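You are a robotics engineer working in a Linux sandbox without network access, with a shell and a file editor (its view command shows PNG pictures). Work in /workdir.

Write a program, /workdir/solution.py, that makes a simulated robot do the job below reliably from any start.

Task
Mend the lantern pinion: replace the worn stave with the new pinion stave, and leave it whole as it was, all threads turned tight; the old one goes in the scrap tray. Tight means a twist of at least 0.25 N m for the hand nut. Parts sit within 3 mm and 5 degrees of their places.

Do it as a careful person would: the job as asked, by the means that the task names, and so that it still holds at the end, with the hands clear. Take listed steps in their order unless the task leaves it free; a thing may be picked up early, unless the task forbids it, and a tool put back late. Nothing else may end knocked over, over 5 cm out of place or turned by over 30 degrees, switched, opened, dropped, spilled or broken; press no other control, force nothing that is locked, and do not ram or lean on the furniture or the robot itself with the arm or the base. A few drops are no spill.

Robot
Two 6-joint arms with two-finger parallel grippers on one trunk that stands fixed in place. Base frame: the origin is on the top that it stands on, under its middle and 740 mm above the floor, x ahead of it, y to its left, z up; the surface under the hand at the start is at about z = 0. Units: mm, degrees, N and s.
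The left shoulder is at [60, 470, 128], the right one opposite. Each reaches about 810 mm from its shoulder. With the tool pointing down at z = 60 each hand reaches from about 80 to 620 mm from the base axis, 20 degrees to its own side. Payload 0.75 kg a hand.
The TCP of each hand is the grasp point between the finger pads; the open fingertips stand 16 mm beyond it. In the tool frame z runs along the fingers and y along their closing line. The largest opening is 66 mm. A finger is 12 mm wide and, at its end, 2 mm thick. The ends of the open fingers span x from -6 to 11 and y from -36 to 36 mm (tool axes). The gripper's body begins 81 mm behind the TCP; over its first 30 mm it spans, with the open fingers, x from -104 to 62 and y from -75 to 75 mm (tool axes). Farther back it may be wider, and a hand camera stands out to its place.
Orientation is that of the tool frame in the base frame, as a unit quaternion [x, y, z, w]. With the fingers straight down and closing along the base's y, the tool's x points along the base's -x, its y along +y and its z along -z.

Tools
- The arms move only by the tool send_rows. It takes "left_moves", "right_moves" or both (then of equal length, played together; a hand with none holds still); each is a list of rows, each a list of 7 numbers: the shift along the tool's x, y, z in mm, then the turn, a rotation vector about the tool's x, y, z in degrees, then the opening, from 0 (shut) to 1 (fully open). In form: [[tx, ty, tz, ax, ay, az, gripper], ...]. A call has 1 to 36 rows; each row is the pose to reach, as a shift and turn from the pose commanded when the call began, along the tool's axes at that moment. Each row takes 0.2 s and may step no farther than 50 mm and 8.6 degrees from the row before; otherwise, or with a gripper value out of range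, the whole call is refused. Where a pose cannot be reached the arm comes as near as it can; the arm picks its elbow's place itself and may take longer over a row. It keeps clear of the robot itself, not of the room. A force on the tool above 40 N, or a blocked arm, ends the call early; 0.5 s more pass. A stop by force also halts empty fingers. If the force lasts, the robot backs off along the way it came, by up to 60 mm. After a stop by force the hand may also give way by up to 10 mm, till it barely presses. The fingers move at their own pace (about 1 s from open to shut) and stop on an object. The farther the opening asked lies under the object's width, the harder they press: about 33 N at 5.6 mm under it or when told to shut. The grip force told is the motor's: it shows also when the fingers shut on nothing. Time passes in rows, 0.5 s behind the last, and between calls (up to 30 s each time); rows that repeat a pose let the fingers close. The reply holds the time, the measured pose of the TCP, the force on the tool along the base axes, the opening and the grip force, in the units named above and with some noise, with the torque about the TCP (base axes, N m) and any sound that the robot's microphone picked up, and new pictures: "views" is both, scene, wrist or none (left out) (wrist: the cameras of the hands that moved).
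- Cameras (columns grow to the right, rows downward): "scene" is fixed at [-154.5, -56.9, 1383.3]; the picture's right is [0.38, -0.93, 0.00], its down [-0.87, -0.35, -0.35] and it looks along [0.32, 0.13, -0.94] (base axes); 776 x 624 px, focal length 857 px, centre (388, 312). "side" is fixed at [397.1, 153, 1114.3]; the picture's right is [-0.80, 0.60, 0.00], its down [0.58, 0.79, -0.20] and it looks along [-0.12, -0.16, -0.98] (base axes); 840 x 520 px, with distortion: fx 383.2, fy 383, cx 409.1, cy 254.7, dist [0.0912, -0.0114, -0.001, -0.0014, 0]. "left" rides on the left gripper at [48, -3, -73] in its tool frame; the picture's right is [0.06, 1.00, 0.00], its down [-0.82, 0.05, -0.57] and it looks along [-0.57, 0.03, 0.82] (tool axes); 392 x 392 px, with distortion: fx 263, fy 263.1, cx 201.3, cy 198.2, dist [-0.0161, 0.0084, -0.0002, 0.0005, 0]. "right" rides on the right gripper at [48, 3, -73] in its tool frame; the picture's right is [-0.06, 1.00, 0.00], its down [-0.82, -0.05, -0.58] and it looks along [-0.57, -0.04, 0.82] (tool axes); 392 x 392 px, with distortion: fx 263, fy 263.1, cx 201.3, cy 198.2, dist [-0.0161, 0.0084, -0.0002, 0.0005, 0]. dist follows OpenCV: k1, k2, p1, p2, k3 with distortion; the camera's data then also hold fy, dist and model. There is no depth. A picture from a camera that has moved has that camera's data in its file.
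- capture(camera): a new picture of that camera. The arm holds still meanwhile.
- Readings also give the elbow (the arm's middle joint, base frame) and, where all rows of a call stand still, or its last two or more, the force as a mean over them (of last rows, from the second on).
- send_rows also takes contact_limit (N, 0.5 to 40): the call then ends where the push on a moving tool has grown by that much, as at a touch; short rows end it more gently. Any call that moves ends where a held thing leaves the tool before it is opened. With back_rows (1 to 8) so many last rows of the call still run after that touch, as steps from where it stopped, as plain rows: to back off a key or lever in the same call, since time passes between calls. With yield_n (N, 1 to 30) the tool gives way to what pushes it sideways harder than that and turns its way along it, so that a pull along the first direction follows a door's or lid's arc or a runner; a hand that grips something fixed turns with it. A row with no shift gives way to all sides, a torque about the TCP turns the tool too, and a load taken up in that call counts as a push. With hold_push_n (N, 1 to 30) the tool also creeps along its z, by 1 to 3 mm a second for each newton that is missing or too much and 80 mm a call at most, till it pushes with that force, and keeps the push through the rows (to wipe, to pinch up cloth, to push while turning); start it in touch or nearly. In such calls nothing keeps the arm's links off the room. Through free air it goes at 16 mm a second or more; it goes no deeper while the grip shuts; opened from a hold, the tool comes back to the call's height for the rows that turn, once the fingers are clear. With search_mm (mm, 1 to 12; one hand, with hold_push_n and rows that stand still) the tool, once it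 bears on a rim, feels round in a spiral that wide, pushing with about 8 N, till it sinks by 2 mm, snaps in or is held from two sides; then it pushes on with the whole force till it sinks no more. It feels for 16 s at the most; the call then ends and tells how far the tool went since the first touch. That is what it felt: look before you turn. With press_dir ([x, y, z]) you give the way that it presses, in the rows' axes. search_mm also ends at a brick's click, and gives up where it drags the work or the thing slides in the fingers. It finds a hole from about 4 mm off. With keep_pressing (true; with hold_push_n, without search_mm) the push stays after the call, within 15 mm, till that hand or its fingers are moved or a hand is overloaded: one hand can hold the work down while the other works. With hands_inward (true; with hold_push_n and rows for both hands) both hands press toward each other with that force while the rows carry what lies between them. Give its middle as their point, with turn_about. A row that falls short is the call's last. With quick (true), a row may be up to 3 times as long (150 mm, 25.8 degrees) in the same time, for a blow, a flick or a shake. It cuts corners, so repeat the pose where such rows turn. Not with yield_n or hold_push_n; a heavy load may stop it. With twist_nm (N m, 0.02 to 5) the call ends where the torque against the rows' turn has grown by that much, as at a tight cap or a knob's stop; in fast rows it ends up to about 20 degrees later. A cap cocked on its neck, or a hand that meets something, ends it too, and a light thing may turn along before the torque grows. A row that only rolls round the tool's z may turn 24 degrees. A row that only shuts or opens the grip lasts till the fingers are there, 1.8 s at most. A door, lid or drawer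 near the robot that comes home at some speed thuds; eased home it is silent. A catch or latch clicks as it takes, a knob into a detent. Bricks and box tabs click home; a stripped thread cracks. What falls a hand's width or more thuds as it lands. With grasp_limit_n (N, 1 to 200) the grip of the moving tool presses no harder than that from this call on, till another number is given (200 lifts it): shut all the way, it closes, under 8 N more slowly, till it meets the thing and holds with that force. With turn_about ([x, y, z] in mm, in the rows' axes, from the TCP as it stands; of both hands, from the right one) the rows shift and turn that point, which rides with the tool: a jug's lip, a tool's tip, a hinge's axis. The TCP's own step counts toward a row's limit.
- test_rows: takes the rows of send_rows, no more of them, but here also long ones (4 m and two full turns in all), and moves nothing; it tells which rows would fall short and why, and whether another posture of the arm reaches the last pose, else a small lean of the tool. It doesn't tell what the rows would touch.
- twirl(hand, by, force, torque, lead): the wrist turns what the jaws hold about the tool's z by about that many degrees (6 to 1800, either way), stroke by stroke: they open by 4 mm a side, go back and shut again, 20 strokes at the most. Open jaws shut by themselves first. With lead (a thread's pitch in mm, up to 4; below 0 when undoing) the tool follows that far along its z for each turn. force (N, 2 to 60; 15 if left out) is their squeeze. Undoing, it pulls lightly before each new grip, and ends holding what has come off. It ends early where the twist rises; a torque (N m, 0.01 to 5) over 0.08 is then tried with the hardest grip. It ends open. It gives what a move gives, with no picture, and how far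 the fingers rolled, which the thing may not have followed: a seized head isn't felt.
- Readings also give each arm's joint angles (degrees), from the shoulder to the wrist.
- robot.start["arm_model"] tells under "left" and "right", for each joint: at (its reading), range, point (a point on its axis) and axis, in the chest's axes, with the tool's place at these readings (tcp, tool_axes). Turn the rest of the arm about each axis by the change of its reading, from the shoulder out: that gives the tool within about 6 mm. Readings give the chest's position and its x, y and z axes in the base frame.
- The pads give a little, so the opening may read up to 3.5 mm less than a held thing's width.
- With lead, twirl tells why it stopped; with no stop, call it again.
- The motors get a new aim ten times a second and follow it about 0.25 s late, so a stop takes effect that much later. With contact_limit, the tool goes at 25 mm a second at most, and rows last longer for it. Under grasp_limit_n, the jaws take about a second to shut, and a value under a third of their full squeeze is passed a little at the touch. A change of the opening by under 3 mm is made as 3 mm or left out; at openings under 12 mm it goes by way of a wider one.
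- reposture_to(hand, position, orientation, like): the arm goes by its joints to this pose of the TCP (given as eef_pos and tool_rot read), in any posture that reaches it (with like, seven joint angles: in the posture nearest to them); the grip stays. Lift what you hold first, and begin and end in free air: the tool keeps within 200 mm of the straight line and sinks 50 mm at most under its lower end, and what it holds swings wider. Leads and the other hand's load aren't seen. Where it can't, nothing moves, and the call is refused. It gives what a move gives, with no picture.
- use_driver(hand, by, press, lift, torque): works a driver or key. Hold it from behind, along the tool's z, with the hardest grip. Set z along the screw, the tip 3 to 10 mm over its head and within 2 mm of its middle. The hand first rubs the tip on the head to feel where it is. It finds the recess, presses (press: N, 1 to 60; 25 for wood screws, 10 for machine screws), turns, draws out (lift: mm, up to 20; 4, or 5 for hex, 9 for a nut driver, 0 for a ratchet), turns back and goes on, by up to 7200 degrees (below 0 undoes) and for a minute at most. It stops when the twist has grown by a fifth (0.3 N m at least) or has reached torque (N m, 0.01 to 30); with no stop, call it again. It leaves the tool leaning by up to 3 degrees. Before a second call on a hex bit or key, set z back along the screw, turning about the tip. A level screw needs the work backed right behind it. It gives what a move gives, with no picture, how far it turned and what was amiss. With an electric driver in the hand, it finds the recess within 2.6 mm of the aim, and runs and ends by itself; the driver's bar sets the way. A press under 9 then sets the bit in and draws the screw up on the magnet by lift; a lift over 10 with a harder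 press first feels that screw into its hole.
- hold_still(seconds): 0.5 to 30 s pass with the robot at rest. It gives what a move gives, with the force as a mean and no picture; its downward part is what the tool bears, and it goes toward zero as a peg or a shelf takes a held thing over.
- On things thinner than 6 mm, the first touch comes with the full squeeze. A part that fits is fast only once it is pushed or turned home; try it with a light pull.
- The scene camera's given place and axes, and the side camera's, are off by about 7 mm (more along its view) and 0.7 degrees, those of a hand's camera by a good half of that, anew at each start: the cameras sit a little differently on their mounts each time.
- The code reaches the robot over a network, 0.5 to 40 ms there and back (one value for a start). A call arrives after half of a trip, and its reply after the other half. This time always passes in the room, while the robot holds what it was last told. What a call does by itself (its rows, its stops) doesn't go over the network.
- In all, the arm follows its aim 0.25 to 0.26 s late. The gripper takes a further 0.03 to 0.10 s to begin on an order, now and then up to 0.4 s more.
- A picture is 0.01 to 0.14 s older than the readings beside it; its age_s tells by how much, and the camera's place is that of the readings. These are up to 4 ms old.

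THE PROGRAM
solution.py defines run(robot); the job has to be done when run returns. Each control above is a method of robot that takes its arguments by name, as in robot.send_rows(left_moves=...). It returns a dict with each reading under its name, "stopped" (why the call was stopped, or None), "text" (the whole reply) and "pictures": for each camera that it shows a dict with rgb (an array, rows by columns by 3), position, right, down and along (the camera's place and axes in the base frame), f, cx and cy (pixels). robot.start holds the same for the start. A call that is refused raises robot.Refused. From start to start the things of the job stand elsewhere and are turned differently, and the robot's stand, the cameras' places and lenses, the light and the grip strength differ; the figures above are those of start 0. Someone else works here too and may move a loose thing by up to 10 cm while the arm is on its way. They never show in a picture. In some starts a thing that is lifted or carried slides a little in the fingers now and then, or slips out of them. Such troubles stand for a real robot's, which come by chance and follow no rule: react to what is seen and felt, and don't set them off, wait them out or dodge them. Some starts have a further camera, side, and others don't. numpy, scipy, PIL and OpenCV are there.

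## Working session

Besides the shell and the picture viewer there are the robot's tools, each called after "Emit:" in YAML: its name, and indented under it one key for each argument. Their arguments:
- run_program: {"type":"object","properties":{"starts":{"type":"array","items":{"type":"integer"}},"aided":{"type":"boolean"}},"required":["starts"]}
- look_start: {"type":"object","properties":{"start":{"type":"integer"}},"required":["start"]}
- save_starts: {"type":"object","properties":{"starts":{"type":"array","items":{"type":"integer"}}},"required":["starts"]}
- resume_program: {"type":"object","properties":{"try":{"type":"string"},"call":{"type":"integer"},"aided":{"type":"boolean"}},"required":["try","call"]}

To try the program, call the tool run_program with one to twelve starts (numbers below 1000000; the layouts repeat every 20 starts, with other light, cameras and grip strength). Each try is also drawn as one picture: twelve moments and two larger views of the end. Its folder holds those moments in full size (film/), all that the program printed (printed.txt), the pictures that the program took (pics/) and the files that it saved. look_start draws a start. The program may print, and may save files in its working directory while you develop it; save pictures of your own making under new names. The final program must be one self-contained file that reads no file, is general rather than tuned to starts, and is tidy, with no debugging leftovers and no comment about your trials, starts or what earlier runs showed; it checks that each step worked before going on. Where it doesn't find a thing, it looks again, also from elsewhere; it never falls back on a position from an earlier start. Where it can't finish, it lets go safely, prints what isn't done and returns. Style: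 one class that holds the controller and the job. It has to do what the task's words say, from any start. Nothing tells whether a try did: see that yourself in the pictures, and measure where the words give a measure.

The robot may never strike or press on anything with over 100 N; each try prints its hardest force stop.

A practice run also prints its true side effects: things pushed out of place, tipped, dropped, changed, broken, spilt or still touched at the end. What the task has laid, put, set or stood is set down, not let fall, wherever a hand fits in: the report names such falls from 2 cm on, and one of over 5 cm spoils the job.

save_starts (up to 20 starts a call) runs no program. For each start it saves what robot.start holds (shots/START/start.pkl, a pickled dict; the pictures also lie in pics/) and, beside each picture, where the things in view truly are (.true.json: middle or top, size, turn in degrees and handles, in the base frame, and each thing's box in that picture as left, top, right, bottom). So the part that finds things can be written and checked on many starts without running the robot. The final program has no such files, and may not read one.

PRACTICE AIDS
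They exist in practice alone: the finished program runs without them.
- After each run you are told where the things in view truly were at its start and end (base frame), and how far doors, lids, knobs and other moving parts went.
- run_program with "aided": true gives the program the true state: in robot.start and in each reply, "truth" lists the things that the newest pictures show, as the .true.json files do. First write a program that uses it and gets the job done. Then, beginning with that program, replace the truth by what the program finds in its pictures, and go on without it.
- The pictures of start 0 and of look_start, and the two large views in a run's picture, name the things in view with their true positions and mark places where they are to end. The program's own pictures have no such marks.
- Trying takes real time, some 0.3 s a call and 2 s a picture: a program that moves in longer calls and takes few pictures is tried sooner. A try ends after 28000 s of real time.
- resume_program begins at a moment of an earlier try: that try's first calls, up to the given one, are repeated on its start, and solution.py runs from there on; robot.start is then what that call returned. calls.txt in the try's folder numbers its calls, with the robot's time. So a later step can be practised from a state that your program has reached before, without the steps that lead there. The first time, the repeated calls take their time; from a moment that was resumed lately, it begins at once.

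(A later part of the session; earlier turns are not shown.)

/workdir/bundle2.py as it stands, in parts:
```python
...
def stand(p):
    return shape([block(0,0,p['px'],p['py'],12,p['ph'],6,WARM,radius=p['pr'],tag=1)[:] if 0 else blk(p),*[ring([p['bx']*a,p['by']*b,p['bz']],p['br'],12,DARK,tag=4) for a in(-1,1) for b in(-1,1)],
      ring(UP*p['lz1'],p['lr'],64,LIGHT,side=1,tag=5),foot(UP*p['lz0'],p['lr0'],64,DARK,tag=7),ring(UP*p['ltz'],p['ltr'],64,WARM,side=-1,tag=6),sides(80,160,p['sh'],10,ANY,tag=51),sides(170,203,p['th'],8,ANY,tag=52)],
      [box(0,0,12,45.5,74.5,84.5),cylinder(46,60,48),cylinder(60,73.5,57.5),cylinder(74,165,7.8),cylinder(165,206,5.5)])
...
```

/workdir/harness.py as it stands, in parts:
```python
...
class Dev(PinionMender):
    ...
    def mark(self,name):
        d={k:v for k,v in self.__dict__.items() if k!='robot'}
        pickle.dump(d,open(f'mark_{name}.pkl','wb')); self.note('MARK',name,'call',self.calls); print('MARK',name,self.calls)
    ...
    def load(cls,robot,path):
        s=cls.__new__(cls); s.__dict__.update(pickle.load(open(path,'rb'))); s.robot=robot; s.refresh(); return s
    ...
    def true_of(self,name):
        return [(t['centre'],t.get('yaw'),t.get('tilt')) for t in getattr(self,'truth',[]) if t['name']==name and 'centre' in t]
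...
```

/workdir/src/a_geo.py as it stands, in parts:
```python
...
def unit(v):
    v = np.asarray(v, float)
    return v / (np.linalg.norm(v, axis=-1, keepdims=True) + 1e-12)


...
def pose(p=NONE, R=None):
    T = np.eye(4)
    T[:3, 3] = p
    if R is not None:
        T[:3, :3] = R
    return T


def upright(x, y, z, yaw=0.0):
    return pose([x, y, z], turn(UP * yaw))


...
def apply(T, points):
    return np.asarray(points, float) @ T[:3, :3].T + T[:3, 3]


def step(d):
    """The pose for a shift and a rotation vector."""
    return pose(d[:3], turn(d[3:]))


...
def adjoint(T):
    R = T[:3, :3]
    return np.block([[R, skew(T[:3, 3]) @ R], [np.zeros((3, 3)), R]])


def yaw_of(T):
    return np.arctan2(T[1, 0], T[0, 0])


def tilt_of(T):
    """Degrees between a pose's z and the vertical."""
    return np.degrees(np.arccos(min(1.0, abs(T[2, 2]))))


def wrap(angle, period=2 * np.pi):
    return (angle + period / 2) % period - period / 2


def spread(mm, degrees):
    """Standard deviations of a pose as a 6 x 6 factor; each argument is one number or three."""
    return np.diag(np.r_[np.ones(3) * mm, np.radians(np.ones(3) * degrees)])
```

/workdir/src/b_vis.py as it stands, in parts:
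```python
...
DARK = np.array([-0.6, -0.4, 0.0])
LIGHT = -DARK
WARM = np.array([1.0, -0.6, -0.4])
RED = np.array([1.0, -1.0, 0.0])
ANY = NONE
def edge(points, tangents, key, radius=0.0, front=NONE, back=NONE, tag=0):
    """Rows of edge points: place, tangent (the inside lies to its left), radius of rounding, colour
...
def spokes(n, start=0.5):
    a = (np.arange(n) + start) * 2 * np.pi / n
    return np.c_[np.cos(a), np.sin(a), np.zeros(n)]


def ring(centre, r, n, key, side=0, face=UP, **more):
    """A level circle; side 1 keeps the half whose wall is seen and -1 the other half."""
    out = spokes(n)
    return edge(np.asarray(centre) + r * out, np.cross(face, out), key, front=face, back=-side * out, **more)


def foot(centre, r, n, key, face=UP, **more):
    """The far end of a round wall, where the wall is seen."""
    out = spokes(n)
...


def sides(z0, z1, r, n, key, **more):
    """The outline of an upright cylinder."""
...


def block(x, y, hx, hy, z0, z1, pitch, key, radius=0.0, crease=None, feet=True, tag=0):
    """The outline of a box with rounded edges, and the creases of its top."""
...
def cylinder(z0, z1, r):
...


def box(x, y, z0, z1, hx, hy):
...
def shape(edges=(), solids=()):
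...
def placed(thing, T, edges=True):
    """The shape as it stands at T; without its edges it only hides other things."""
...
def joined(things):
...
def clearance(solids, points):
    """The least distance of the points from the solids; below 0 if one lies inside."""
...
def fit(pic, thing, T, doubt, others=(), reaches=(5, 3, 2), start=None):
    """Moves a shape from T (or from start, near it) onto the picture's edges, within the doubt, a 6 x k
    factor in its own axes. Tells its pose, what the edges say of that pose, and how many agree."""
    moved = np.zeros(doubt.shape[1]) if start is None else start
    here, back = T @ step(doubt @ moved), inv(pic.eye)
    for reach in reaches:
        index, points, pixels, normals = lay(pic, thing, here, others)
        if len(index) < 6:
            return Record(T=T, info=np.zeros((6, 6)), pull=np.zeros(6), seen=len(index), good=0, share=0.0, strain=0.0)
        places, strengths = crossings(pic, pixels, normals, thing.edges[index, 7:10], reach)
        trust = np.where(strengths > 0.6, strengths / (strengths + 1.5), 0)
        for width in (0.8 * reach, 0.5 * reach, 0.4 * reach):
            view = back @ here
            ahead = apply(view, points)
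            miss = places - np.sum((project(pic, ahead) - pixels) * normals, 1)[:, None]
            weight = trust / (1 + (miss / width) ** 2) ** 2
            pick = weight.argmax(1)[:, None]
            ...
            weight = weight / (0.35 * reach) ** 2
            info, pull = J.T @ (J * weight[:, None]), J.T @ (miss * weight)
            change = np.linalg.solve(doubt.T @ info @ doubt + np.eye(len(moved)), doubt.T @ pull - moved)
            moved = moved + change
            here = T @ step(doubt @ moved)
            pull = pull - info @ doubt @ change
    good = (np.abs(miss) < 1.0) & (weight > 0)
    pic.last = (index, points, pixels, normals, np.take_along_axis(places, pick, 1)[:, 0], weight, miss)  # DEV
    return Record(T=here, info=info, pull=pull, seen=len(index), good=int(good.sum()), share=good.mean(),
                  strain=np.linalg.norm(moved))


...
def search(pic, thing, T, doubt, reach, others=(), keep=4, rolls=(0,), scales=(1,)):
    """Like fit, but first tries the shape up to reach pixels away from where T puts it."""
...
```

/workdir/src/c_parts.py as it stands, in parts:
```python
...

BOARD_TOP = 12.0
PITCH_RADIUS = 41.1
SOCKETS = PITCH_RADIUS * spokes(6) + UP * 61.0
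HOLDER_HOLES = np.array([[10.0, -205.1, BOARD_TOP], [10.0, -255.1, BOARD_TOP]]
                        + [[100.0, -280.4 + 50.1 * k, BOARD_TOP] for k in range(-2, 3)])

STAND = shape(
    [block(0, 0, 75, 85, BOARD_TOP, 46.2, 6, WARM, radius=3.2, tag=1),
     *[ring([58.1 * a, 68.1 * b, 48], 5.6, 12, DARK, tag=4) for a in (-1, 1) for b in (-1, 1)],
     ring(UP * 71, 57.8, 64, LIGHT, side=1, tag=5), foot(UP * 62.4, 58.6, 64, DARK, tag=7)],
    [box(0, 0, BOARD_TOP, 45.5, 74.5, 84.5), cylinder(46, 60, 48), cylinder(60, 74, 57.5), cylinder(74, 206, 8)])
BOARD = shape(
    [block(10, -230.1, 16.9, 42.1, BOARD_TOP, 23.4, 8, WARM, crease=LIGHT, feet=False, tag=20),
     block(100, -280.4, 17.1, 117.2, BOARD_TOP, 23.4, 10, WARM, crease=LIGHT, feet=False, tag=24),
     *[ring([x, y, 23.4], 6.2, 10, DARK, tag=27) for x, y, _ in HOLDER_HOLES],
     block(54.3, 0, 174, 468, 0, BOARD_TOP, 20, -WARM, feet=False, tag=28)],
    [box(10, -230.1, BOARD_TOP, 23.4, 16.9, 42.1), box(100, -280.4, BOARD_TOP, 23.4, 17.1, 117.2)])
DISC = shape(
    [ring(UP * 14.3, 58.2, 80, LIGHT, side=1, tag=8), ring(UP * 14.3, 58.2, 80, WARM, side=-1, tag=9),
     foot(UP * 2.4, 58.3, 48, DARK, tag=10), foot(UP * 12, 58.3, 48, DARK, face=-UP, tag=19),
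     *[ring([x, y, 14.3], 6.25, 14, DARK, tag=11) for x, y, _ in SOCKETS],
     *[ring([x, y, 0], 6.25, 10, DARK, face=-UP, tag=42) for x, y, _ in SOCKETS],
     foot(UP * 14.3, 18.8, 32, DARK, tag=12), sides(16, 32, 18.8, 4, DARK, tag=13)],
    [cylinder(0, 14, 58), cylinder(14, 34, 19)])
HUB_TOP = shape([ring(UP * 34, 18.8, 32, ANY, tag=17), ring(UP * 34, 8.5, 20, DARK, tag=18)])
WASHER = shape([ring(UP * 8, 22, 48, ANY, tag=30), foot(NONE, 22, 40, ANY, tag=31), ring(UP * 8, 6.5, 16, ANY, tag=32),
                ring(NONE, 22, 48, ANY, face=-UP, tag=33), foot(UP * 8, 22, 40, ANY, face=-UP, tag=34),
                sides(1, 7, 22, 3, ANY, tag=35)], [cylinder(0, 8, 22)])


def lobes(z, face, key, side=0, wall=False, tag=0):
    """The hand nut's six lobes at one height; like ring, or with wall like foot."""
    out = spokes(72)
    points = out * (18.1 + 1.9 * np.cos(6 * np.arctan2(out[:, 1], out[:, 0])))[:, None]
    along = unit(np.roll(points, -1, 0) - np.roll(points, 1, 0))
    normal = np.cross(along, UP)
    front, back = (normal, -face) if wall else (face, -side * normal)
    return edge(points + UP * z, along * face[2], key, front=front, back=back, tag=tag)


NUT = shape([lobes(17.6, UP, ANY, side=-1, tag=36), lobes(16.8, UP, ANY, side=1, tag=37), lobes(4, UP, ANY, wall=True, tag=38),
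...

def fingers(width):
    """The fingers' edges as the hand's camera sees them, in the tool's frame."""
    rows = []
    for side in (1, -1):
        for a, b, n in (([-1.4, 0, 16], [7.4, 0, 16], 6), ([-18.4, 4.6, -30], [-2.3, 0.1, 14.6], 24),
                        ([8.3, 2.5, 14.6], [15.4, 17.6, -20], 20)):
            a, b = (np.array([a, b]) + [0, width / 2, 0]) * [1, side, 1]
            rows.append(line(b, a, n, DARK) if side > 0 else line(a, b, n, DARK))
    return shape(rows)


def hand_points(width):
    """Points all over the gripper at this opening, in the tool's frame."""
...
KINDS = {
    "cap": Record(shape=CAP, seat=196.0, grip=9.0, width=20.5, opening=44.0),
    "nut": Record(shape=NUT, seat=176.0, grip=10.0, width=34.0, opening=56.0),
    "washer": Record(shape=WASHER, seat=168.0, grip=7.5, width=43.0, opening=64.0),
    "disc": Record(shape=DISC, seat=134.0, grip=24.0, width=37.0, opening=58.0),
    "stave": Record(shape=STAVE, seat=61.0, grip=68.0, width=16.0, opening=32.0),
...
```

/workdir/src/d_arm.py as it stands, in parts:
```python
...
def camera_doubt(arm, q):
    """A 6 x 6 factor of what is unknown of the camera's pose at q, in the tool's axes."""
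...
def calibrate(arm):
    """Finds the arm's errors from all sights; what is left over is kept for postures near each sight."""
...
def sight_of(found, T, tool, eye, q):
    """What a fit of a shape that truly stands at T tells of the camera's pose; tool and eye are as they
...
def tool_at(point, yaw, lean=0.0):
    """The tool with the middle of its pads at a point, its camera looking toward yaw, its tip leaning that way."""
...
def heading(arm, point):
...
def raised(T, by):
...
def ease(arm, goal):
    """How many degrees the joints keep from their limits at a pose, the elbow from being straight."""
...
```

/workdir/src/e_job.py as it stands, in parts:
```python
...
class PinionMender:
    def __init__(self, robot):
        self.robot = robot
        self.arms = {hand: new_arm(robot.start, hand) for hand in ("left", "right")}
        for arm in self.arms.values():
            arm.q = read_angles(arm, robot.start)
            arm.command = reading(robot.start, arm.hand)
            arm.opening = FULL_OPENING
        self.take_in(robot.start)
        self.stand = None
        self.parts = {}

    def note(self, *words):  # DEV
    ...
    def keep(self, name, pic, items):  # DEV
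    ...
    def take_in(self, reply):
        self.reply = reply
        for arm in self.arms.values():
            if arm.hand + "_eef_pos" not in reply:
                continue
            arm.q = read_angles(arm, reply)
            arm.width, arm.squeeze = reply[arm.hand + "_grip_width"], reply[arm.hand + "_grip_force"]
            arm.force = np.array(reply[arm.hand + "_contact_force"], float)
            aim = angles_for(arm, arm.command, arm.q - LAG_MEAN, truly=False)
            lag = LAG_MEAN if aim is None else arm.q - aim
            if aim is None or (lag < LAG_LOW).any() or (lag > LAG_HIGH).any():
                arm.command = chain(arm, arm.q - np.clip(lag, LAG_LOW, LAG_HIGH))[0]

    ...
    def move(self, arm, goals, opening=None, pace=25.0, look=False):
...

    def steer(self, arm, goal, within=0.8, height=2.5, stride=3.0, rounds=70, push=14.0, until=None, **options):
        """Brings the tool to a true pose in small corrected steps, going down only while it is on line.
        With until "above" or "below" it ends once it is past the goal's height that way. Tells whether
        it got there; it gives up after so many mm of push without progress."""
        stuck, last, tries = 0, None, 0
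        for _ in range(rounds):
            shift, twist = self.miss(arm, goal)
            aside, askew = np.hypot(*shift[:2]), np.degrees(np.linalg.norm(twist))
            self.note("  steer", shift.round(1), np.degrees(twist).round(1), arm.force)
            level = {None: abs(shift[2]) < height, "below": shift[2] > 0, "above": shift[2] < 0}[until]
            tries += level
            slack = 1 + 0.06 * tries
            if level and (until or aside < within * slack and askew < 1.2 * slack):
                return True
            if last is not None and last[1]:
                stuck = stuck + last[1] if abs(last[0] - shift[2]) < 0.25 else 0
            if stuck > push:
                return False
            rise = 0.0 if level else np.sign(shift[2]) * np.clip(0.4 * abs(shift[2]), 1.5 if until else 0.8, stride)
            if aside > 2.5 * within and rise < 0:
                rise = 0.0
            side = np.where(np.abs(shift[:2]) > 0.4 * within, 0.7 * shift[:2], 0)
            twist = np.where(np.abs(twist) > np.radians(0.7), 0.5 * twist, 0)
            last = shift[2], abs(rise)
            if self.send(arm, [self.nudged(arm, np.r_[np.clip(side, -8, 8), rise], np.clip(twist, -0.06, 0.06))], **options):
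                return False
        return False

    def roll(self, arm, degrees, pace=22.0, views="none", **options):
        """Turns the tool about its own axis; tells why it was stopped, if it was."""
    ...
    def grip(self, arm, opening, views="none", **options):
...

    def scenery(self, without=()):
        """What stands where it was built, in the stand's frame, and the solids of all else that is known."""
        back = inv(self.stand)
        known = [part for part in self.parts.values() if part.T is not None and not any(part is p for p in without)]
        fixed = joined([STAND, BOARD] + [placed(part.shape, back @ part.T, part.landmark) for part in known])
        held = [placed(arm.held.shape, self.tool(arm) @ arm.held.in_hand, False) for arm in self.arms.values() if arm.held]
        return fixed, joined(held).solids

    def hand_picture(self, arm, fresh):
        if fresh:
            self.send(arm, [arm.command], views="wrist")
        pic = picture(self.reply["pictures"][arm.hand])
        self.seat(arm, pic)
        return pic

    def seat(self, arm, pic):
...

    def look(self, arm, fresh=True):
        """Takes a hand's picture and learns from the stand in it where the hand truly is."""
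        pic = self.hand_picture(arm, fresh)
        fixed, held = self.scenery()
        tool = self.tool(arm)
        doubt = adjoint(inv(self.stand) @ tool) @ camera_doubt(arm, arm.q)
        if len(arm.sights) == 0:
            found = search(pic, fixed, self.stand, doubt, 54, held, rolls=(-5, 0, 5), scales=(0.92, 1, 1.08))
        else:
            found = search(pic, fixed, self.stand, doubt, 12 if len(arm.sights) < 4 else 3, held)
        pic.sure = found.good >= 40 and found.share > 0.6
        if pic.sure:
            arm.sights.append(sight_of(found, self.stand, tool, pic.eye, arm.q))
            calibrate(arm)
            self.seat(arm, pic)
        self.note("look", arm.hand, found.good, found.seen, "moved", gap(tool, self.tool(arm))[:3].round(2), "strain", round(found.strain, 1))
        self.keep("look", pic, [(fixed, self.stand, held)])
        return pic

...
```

```bash
cd /workdir; python - <<'E'
p='src/c_parts.py'; s=open(p).read()
a=s.index("BOARD_TOP = 12.0"); b=s.index("def fingers(")
s=s[:a]+'''BOARD_TOP = 12.0
SHAFT_TOP = 206.0
SOCKETS = 41.0 * spokes(6) + UP * 61.0
HOLDER_HOLES = np.array([[10.0, -205.1, BOARD_TOP], [10.0, -255.1, BOARD_TOP]]
                        + [[100.0, -280.4 + 50.1 * k, BOARD_TOP] for k in range(-2, 3)])


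def lobes(z, face, key, side=0, wall=False, tag=0):
    """The hand nut's six lobes at one height: like ring, or with wall like foot."""
    out = spokes(72)
    wave = np.cos(6 * np.arctan2(out[:, 1], out[:, 0]))
    points = out * (17.9 + 1.7 * wave + 0.3 * wave ** 2)[:, None]
    along = unit(np.roll(points, -1, 0) - np.roll(points, 1, 0))
    normal = np.cross(along, UP)
    front, back = (normal, -face) if wall else (face, -side * normal)
    return edge(points + UP * z, along * face[2], key, front=front, back=back, tag=tag)


STAND = shape(
    [block(0, 0, 75, 85, BOARD_TOP, 47.9, 6, WARM, radius=4.3, tag=1),
     *[ring([58.05 * a, 68.05 * b, 49.1], 5.6, 12, DARK, tag=4) for a in (-1, 1) for b in (-1, 1)],
     ring(UP * 72.5, 57.6, 64, LIGHT, side=1, tag=5), foot(UP * 61, 57.8, 64, DARK, tag=7),
     *[ring([x, y, 74], 6.15, 14, DARK, tag=6) for x, y, _ in SOCKETS],
     sides(80, 160, 8, 10, ANY, tag=51), sides(170, 203, 5.7, 8, ANY, tag=52)],
    [box(0, 0, BOARD_TOP, 47, 74.5, 84.5), cylinder(46, 60, 48), cylinder(60, 74, 57.5), cylinder(74, 165, 8),
     cylinder(165, SHAFT_TOP, 6)])
BOARD = shape(
    [block(10, -230.1, 16.9, 42.1, BOARD_TOP, 23.7, 8, WARM, crease=LIGHT, feet=False, tag=20),
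     block(100, -280.4, 17.1, 117.2, BOARD_TOP, 23.7, 10, WARM, crease=LIGHT, feet=False, tag=24),
     *[ring([x, y, 23.7], 6.2, 10, DARK, tag=27) for x, y, _ in HOLDER_HOLES],
     block(54.3, 0, 174, 468, 0, BOARD_TOP, 20, -WARM, feet=False, tag=28)],
    [box(10, -230.1, BOARD_TOP, 23.7, 16.9, 42.1), box(100, -280.4, BOARD_TOP, 23.7, 17.1, 117.2)])
DISC = shape(
    [ring(UP * 15.3, 57.8, 80, LIGHT, side=1, tag=8), ring(UP * 16, 57.9, 80, WARM, side=-1, tag=9),
     foot(UP * 1.2, 57.8, 48, DARK, tag=10), foot(UP * 14.6, 57.8, 48, DARK, face=-UP, tag=19),
     ring(UP * 1.2, 57.8, 48, LIGHT, side=1, face=-UP, tag=53),
     *[ring([x, y, 16], 6.15, 14, DARK, tag=11) for x, y, _ in SOCKETS],
     *[ring([x, y, 0], 6.15, 10, DARK, face=-UP, tag=42) for x, y, _ in SOCKETS],
     foot(UP * 16.1, 18.85, 32, DARK, tag=12), sides(18, 32, 18.85, 4, DARK, tag=13),
     ring(UP * 33.9, 18.85, 32, ANY, tag=17), ring(UP * 33.9, 8.4, 20, DARK, tag=18)],
    [cylinder(0, 16, 58), cylinder(16, 34, 19)])
WASHER = shape(
    [ring(UP * 8, 22, 48, ANY, tag=30), foot(NONE, 22, 40, ANY, tag=31), ring(UP * 8, 6.5, 16, ANY, tag=32),
     ring(NONE, 22, 48, ANY, face=-UP, tag=33), foot(UP * 8, 22, 40, ANY, face=-UP, tag=34), sides(1, 7, 22, 3, ANY, tag=35)],
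    [cylinder(0, 8, 22)])
NUT = shape(
    [lobes(17.7, UP, ANY, side=-1, tag=36), lobes(17, UP, ANY, side=1, tag=37), lobes(4, UP, ANY, wall=True, tag=38),
     ring(UP * 17.6, 6.3, 16, ANY, tag=39), lobes(17.6, -UP, ANY, wall=True, tag=43), lobes(4, -UP, ANY, side=-1, tag=44)],
    [cylinder(0, 4, 12), cylinder(4, 18, 16.5)])
CAP = shape(
    [sides(1, 14, 11, 6, RED, tag=14), ring(UP * 15.5, 11, 24, RED, side=-1, tag=15), foot(NONE, 11, 24, RED, tag=16)],
    [cylinder(0, 20, 11)])
STAVE = shape(
    [sides(15, 71, 8.45, 12, ANY, tag=40), sides(3, 12, 6, 3, ANY, tag=41), sides(74, 83, 6, 3, ANY, tag=41),
     foot(UP * 13, 8.45, 14, ANY, tag=46), ring(UP * 73, 8.45, 14, ANY, tag=47), ring(UP * 86, 4, 10, ANY, side=-1, tag=48),
     foot(UP * 86, 4, 10, ANY, face=-UP, tag=49), foot(NONE, 4, 10, ANY, tag=50)],
    [cylinder(2, 84, 6), cylinder(13, 73, 8.5)])
TRAY = shape([], [box(0, 0, 0, 32, 55, 75)])


'''+s[b:]
s=s.replace('grip=7.5, width=43.0','grip=9.0, width=40.0').replace('grip=24.0, width=37.0','grip=26.0, width=34.6')
open(p,'w').write(s)

p='src/b_vis.py'; s=open(p).read()
s=s.replace("share=0.0, strain=0.0)","share=0.0, moved=0 * moved)").replace("""share=good.mean(),
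                  strain=np.linalg.norm(moved))""","share=good.mean(), moved=moved)")
open(p,'w').write(s)

p='src/e_job.py'; s=open(p).read()
a=s.index("    def scenery("); b=s.index("    def hand_picture(")
s=s[:a]+'''    def scenery(self, board=True):
        """What stands where it was built, in the stand's frame, and the solids of what the hands hold."""
        back = inv(self.stand)
        known = [placed(part.shape, back @ part.T, part.mounted and part.landmark)
                 for part in self.parts.values() if part.T is not None]
        held = [placed(arm.held.shape, self.tool(arm) @ arm.held.in_hand, False) for arm in self.arms.values() if arm.held]
        return joined([STAND, placed(BOARD, back @ self.board, board)] + known), joined(held).solids

'''+s[b:]
a=s.index("    def look(")
s=s[:a]+'''    def shift_stand(self, T):
        for part in self.parts.values():
            if part.mounted:
                part.T = T @ inv(self.stand) @ part.T
        self.stand = T

    def look(self, arm, fresh=True):
        """Takes a hand's picture and learns from the stand in it where the hand truly is."""
        pic = self.hand_picture(arm, fresh)
        tool = self.tool(arm)
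        doubt = adjoint(inv(self.stand) @ tool) @ camera_doubt(arm, arm.q)
        if self.touched:
            fixed, held = self.scenery(board=False)
            slide = spread(3, 1)[:, [0, 1, 5]]
            found = search(pic, fixed, self.stand, np.c_[slide, doubt], 12, held)
            if found.good >= 60 and found.share > 0.6:
                self.note("stand moved", (slide @ found.moved[:3])[[0, 1, 5]] * [1, 1, 57.3])
                self.shift_stand(self.stand @ step(slide @ found.moved[:3]))
                self.touched = False
        fixed, held = self.scenery()
        if len(arm.sights) == 0:
            found = search(pic, fixed, self.stand, doubt, 54, held, rolls=(-5, 0, 5), scales=(0.92, 1, 1.08))
        else:
            found = search(pic, fixed, self.stand, doubt, 12 if len(arm.sights) < 4 else 3, held)
        pic.sure = found.good >= 40 and found.share > 0.6 and not self.touched
        if pic.sure:
            arm.sights.append(sight_of(found, self.stand, tool, pic.eye, arm.q))
            calibrate(arm)
            self.seat(arm, pic)
        self.note("look", arm.hand, found.good, found.seen, "moved", gap(tool, self.tool(arm))[:3].round(2), "strain", round(np.linalg.norm(found.moved), 1))
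        self.keep("look", pic, [(fixed, self.stand, held)])
        return pic

    # ------------------------------------------------------------ planning

    def solids(self, without=()):
        known = [part for part in self.parts.values() if part.T is not None and not any(part is p for p in without)]
        return joined([placed(STAND, self.stand, False), placed(BOARD, self.board, False)]
                      + [placed(part.shape, part.T, False) for part in known]).solids

    def plan_grip(self, arm, part, T, shifts, yaws, leans):
        """The best pose of the tool for gripping a part at T and moving it by each of the shifts."""
        point = apply(T, UP * part.grip)
        solids, hand, facing = self.solids([part]), hand_points(part.opening), heading(arm, point)
        options = []
        for yaw in yaws:
            for lean in leans:
                goal = tool_at(point, yaw, np.radians(lean))
                room = min(clearance(solids, apply(goal, hand) + shift) for shift in shifts)
                wish = abs(np.degrees(wrap(yaw - facing))) / 15 + abs(lean - leans[0]) / 8
                if room > 1.5:
                    options.append((min(room, 10) - wish, goal, room, np.degrees(wrap(yaw - facing)), lean))
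        best, most = None, -np.inf
        for worth, goal, *about in sorted(options, key=lambda option: -option[0]):
            if worth < most:
                break
            margin = min(ease(arm, pose(shift) @ goal) for shift in shifts)
            if margin > 4 and worth - max(0, 30 - margin) / 4 > most:
                best, most = goal, worth - max(0, 30 - margin) / 4
                self.note("grip option", part.name, np.round(about, 1), round(margin))
        return best
'''
s=s.replace("""        self.stand = None
""","""        self.stand = self.board = None
        self.touched = False
""")
s=s.replace("""            side = np.where(np.abs(shift[:2]) > 0.4 * within, 0.7 * shift[:2], 0)
""","""            if guided:
                side = 0.7 * shift[:2] * max(0, 1 - 0.8 / (aside + 1e-6))
            else:
                side = np.where(np.abs(shift[:2]) > 0.4 * within, 0.7 * shift[:2], 0)
""").replace("push=14.0, until=None, **options","push=14.0, until=None, guided=False, **options").replace("if aside > 2.5 * within and rise < 0:","if aside > 2.5 * within and rise < 0 and not guided:")
s=s.replace("np.degrees(twist).round(1), arm.force)","np.degrees(twist).round(1), arm.force, np.degrees(arm.lag).round(2))")
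s=s.replace("            if aim is None or (lag <","            arm.lag = lag\n            if aim is None or (lag <")
open(p,'w').write(s)
E
cat > exp.py <<'E'
from harness import *
class X(Dev):
    def st(s,tag,arm,name=None): 
        H=s.tool(arm)@arm.held.in_hand if arm.held else None
        tr=s.true_of(name) if name else ''
        if name and H is not None: tr=sorted(tr,key=lambda t:np.linalg.norm(np.array(t[0])-H[:3,3]))[:1]
        s.note(tag,'tool',s.tool(arm)[:3,3].round(1),'w',arm.width,arm.squeeze,'F',arm.force,'held',(H[:3,3].round(1),round(tilt_of(H),1)) if arm.held else None,tr)
    def add(s,name,kind,T,landmark=False,mounted=False):
        s.parts[name]=Record(name=name,kind=kind.upper(),T=T,landmark=landmark,mounted=mounted,in_hand=None,**vars(KINDS[kind])); return s.parts[name]
    def shut_on(s,arm,part):
        s.grip(arm,0); ih=inv(s.tool(arm))@part.T; ih[1,3]-=apply(ih,UP*part.grip)[1]; part.in_hand=ih; part.T=None; part.mounted=False; arm.held=part
    def let_go(s,arm,opening):
        part=arm.held; T=s.tool(arm)@part.in_hand; s.grip(arm,opening); arm.held=None; part.T=upright(T[0,3],T[1,3],T[2,3],yaw_of(T))
    def see_held(s,arm,eye,pic):
        part=arm.held; T=s.tool(arm)@part.in_hand
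        doubt=adjoint(inv(part.in_hand)@pose(PAD))@spread([1,.4,1],[.6,2,1.5])
        f=search(pic,part.shape,T,doubt,9,s.solids()); s.note('held',eye.hand,f.good,f.seen,f.T[:3,3].round(1),round(tilt_of(f.T),1),round(np.degrees(yaw_of(f.T)),1),gap(T,f.T)[:3].round(1),np.degrees(gap(T,f.T)[3:]).round(1))
        s.keep('held',pic,[(part.shape,f.T,s.solids())]); return f
    def relearn(s):
        for a in s.arms.values(): a.sights=a.sights[:0]; a.weights=a.weights[:0]; a.errors_cov=a.errors_cov*9
E
cat > solution.py <<'E'
import sys; sys.path.insert(0,'/workdir')
from exp import *
def run(robot):
    s=X.load(robot,'/workdir/runs/013_start0/mark_discdown.pkl'); P=s.parts
    R,L=s.arms['right'],s.arms['left']; s.board=s.stand; s.touched=False; s.stand=upright(291,-39,0); W=s.stand; C=W[:3,3]
    old=dict(P); P.clear()
    s.add('cap','cap',old['cap'].T); s.add('nut','nut',upright(294.6,-174.3,12,np.radians(49.7))); s.add('washer','washer',old['washer'].T); s.add('disc','disc',upright(303,-409.1,12,np.radians(-37.5)))
    for k in range(6): s.add('worn' if k==3 else f'stave{k}','stave',W@pose(SOCKETS[k]),k!=3,True)
    s.add('new','stave',s.board@pose(HOLDER_HOLES[0]))
    s.relearn()
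    for a,views in((R,[(-150,250,10),(-60,240,20),(-130,160,35),(-170,200,20)]),(L,[(-170,160,40),(-80,230,30),(-150,230,20)])):
        y=heading(a,C); d=np.array([np.cos(y),np.sin(y),0])
        for r,z,lean in views: s.move(a,[tool_at(C+d*r+UP*z,y,np.radians(lean))],look=True)
        if a is R: s.move(a,[tool_at(C+d*-190+UP*150,y,np.radians(40))],look=True)
    worn=P['worn']; out=unit(np.r_[(worn.T[:3,3]-C)[:2],0]); y=heading(L,worn.T[:3,3])
    G=s.plan_grip(L,worn,worn.T,[NONE,UP*20,UP*45,UP*20+out*45],y+np.radians(np.arange(-90,91,10)),[45,40,35,50])
    s.move(L,[raised(G,110)],opening=worn.opening,look=True); s.move(L,[raised(G,50)],look=True)
    s.note(s.steer(L,raised(G,28),within=1.5,height=4,stride=5)); s.look(L)
    s.note(s.steer(L,G,within=1,height=2)); s.look(L); s.look(R); s.mark('worn0')
    T0=worn.T; s.shut_on(L,worn); s.touched=True; s.look(L); s.st('shut',L,'worn stave'); G=T0@inv(worn.in_hand)
    s.note(s.steer(L,raised(G,22),until='above',guided=True)); s.touched=True; s.see_held(L,L,s.look(L)); s.see_held(L,R,s.look(R)); s.st('lifted',L,'worn stave')
    s.move(L,[pose(UP*35+out*50)@G,pose(UP*120+out*60)@G],pace=12,look=True)
    tray=s.board@upright(-30,270,16); lean0=np.arccos(-G[2,2]); best=None
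    for yaw in np.radians(np.arange(0,360,90)):
        g=tool_at(NONE,yaw,np.radians(-28)); H=g@worn.in_hand; mid=apply(H,UP*43); g=pose(tray[:3,3]-[mid[0],mid[1],H[2,3]-4])@g
        s.note('tray',np.degrees(yaw),ease(L,g),ease(L,raised(g,100)),apply(g,hand_points(32))[:,2].min(),tilt_of(H))
        if abs(np.sin(yaw))>0.5 and (best is None or ease(L,g)>best[0]): best=ease(L,g),g
    g=best[1]; s.move(L,[pose([tray[0,3],tray[1,3]-60,200])@pose(NONE,G[:3,:3])],look=True); s.mark('worn1')
    s.move(L,[raised(g,130)],look=True); s.move(L,[raised(g,35)],look=True)
    s.note(s.steer(L,g,within=3,until='below',push=8,stride=4)); s.look(L); s.st('down',L,'worn stave')
    s.let_go(L,32); worn.T=None; s.look(L); s.note(s.true_of('worn stave')); s.move(L,[raised(g,130)],look=True)
    y=heading(L,C); d=np.array([np.cos(y),np.sin(y),0]); s.move(L,[tool_at(C-d*170+UP*150,y,np.radians(40))],opening=66,look=True); s.mark('worn2')
    new=P['new']; home=s.stand@pose(SOCKETS[3]); y=heading(R,home[:3,3])
    H=s.plan_grip(R,new,home,[NONE,UP*20,UP*45,UP*20+out*45],y+np.radians(np.arange(-90,91,10)),[20,15,25,30,35]); lean=np.degrees(np.arccos(-H[2,2]))
    G=s.plan_grip(R,new,new.T,[NONE,UP*40,UP*100],heading(R,new.T[:3,3])+np.radians(np.arange(-90,91,15)),[lean])
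    s.move(R,[raised(G,110)],opening=new.opening,look=True); s.move(R,[raised(G,45)],look=True)
    s.note(s.steer(R,G,within=1,height=2)); s.look(R); T0=new.T; s.shut_on(R,new); s.see_held(R,R,s.look(R)); s.st('shut',R,'pinion stave'); G=T0@inv(new.in_hand)
    s.note(s.steer(R,raised(G,22),until='above',guided=True)); s.see_held(R,R,s.look(R)); s.st('lifted',R,'pinion stave')
    s.move(R,[raised(G,110),pose(UP*50+out*60)@H,pose(UP*40)@H],pace=15,look=True); s.see_held(R,R,s.look(R)); s.see_held(R,L,s.look(L)); s.st('above',R,'pinion stave'); s.mark('new0')
E
```

```text
(no output)
```

Emit:
resume_program:
  try: "013_start0"
  call: 411
  aided: true

```text
start 0: the program crashed; ended at 441 s after 8 calls; force stops 0; side effects: none; picture: runs/014_start0/film.png
truly, at the start (base frame, mm): pinion stave middle [300.0, -245.0, 55.0], turned -90.0 degrees; pinion stave middle [290.0, -81.0, 104.0], turned -90.0 degrees; pinion stave middle [326.0, -60.0, 104.0], turned -90.0 degrees; pinion stave middle [326.0, -19.0, 104.0], turned -90.0 degrees; pinion stave middle [290.0, 1.0, 104.0], turned -90.0 degrees; pinion stave middle [255.0, -19.0, 104.0], turned -90.0 degrees; top disc middle [290.0, -40.0, 151.0], turned -90.0 degrees; thick washer middle [290.0, -40.0, 172.0], turned -90.0 degrees; hand nut middle [290.0, -40.0, 185.0], turned -90.0 degrees; thread cap middle [290.0, -40.0, 206.0], turned -90.0 degrees; worn stave middle [255.0, -60.0, 104.0], turned -90.0 degrees; scrap tray top [260.0, 230.0, 16.0], turned -90.0 degrees; pinion stand middle [290.0, -40.0, 109.0], turned -90.0 degrees; pinion repair board middle [345.0, -40.0, 12.0], turned -90.0 degrees; scrap tray middle [260.0, 230.0, 28.0], turned -90.0 degrees
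truly, at the end (base frame, mm): pinion stave middle [300.0, -245.0, 55.0], turned -90.0 degrees; pinion stave middle [291.0, -80.0, 104.0], turned -88.0 degrees; pinion stave middle [327.0, -59.0, 104.0], turned -87.0 degrees; pinion stave middle [327.0, -18.0, 104.0], turned -88.0 degrees; pinion stave middle [291.0, 2.0, 104.0], turned -88.0 degrees; pinion stave middle [256.0, -19.0, 104.0], turned -84.0 degrees; top disc middle [304.0, -409.0, 29.0], turned -127.0 degrees; thick washer middle [221.0, -273.0, 16.0], turned -108.0 degrees; hand nut middle [295.0, -174.0, 21.0], turned -10.0 degrees; thread cap middle [208.0, -202.0, 22.0], turned -91.0 degrees; worn stave middle [255.0, -60.0, 104.0], turned -89.0 degrees; scrap tray top [260.0, 230.0, 16.0], turned -90.0 degrees; pinion stand middle [291.0, -39.0, 109.0], turned -90.0 degrees; scrap tray middle [260.0, 230.0, 28.0], turned -90.0 degrees; pinion repair board middle [345.0, -40.0, 12.0], turned -90.0 degrees
Traceback (most recent call last):
  File "solution.py", line 17, in run
    s.move(L,[raised(G,110)],opening=worn.opening,look=True); s.move(L,[raised(G,50)],look=True)
    ~~~~~~^^^^^^^^^^^^^^^^^^^^^^^^^^^^^^^^^^^^^^^^^^^^^^^^^^
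  File "/workdir/src/e_job.py", line 89, in move
    commands = self.course(arm, goals, pace)
  File "/workdir/src/e_job.py", line 77, in course
    raise Trouble(f"the {arm.hand} hand can't reach {np.round(goal[:3, 3])}")
RuntimeError: the left hand can't reach [252. -60. 249.]
```

```bash
cd /workdir; grep -v "  steer" runs/014_start0/log.txt | cut -c1-200
```

```text
[412 427s] look right 453 525 moved [ 0.16 -0.55 -2.15] strain 1.8
[413 429s] look right 367 430 moved [-0.18  0.72  0.14] strain 0.6
[414 431s] look right 333 412 moved [ 0.89  1.04 -0.19] strain 1.7
[415 433s] look right 404 481 moved [-0.09  0.09  0.  ] strain 0.7
[416 436s] look right 338 435 moved [ 0.19  0.31 -0.53] strain 1.3
[417 437s] look left 440 488 moved [-1.37  0.19 -0.81] strain 1.1
[418 440s] look left 498 540 moved [-0.32  0.7  -0.35] strain 1.2
[419 441s] look left 561 597 moved [ 0.19  0.03 -0.29] strain 0.9
[419 441s] grip option worn [ 7.4 70.  35. ] 9
```

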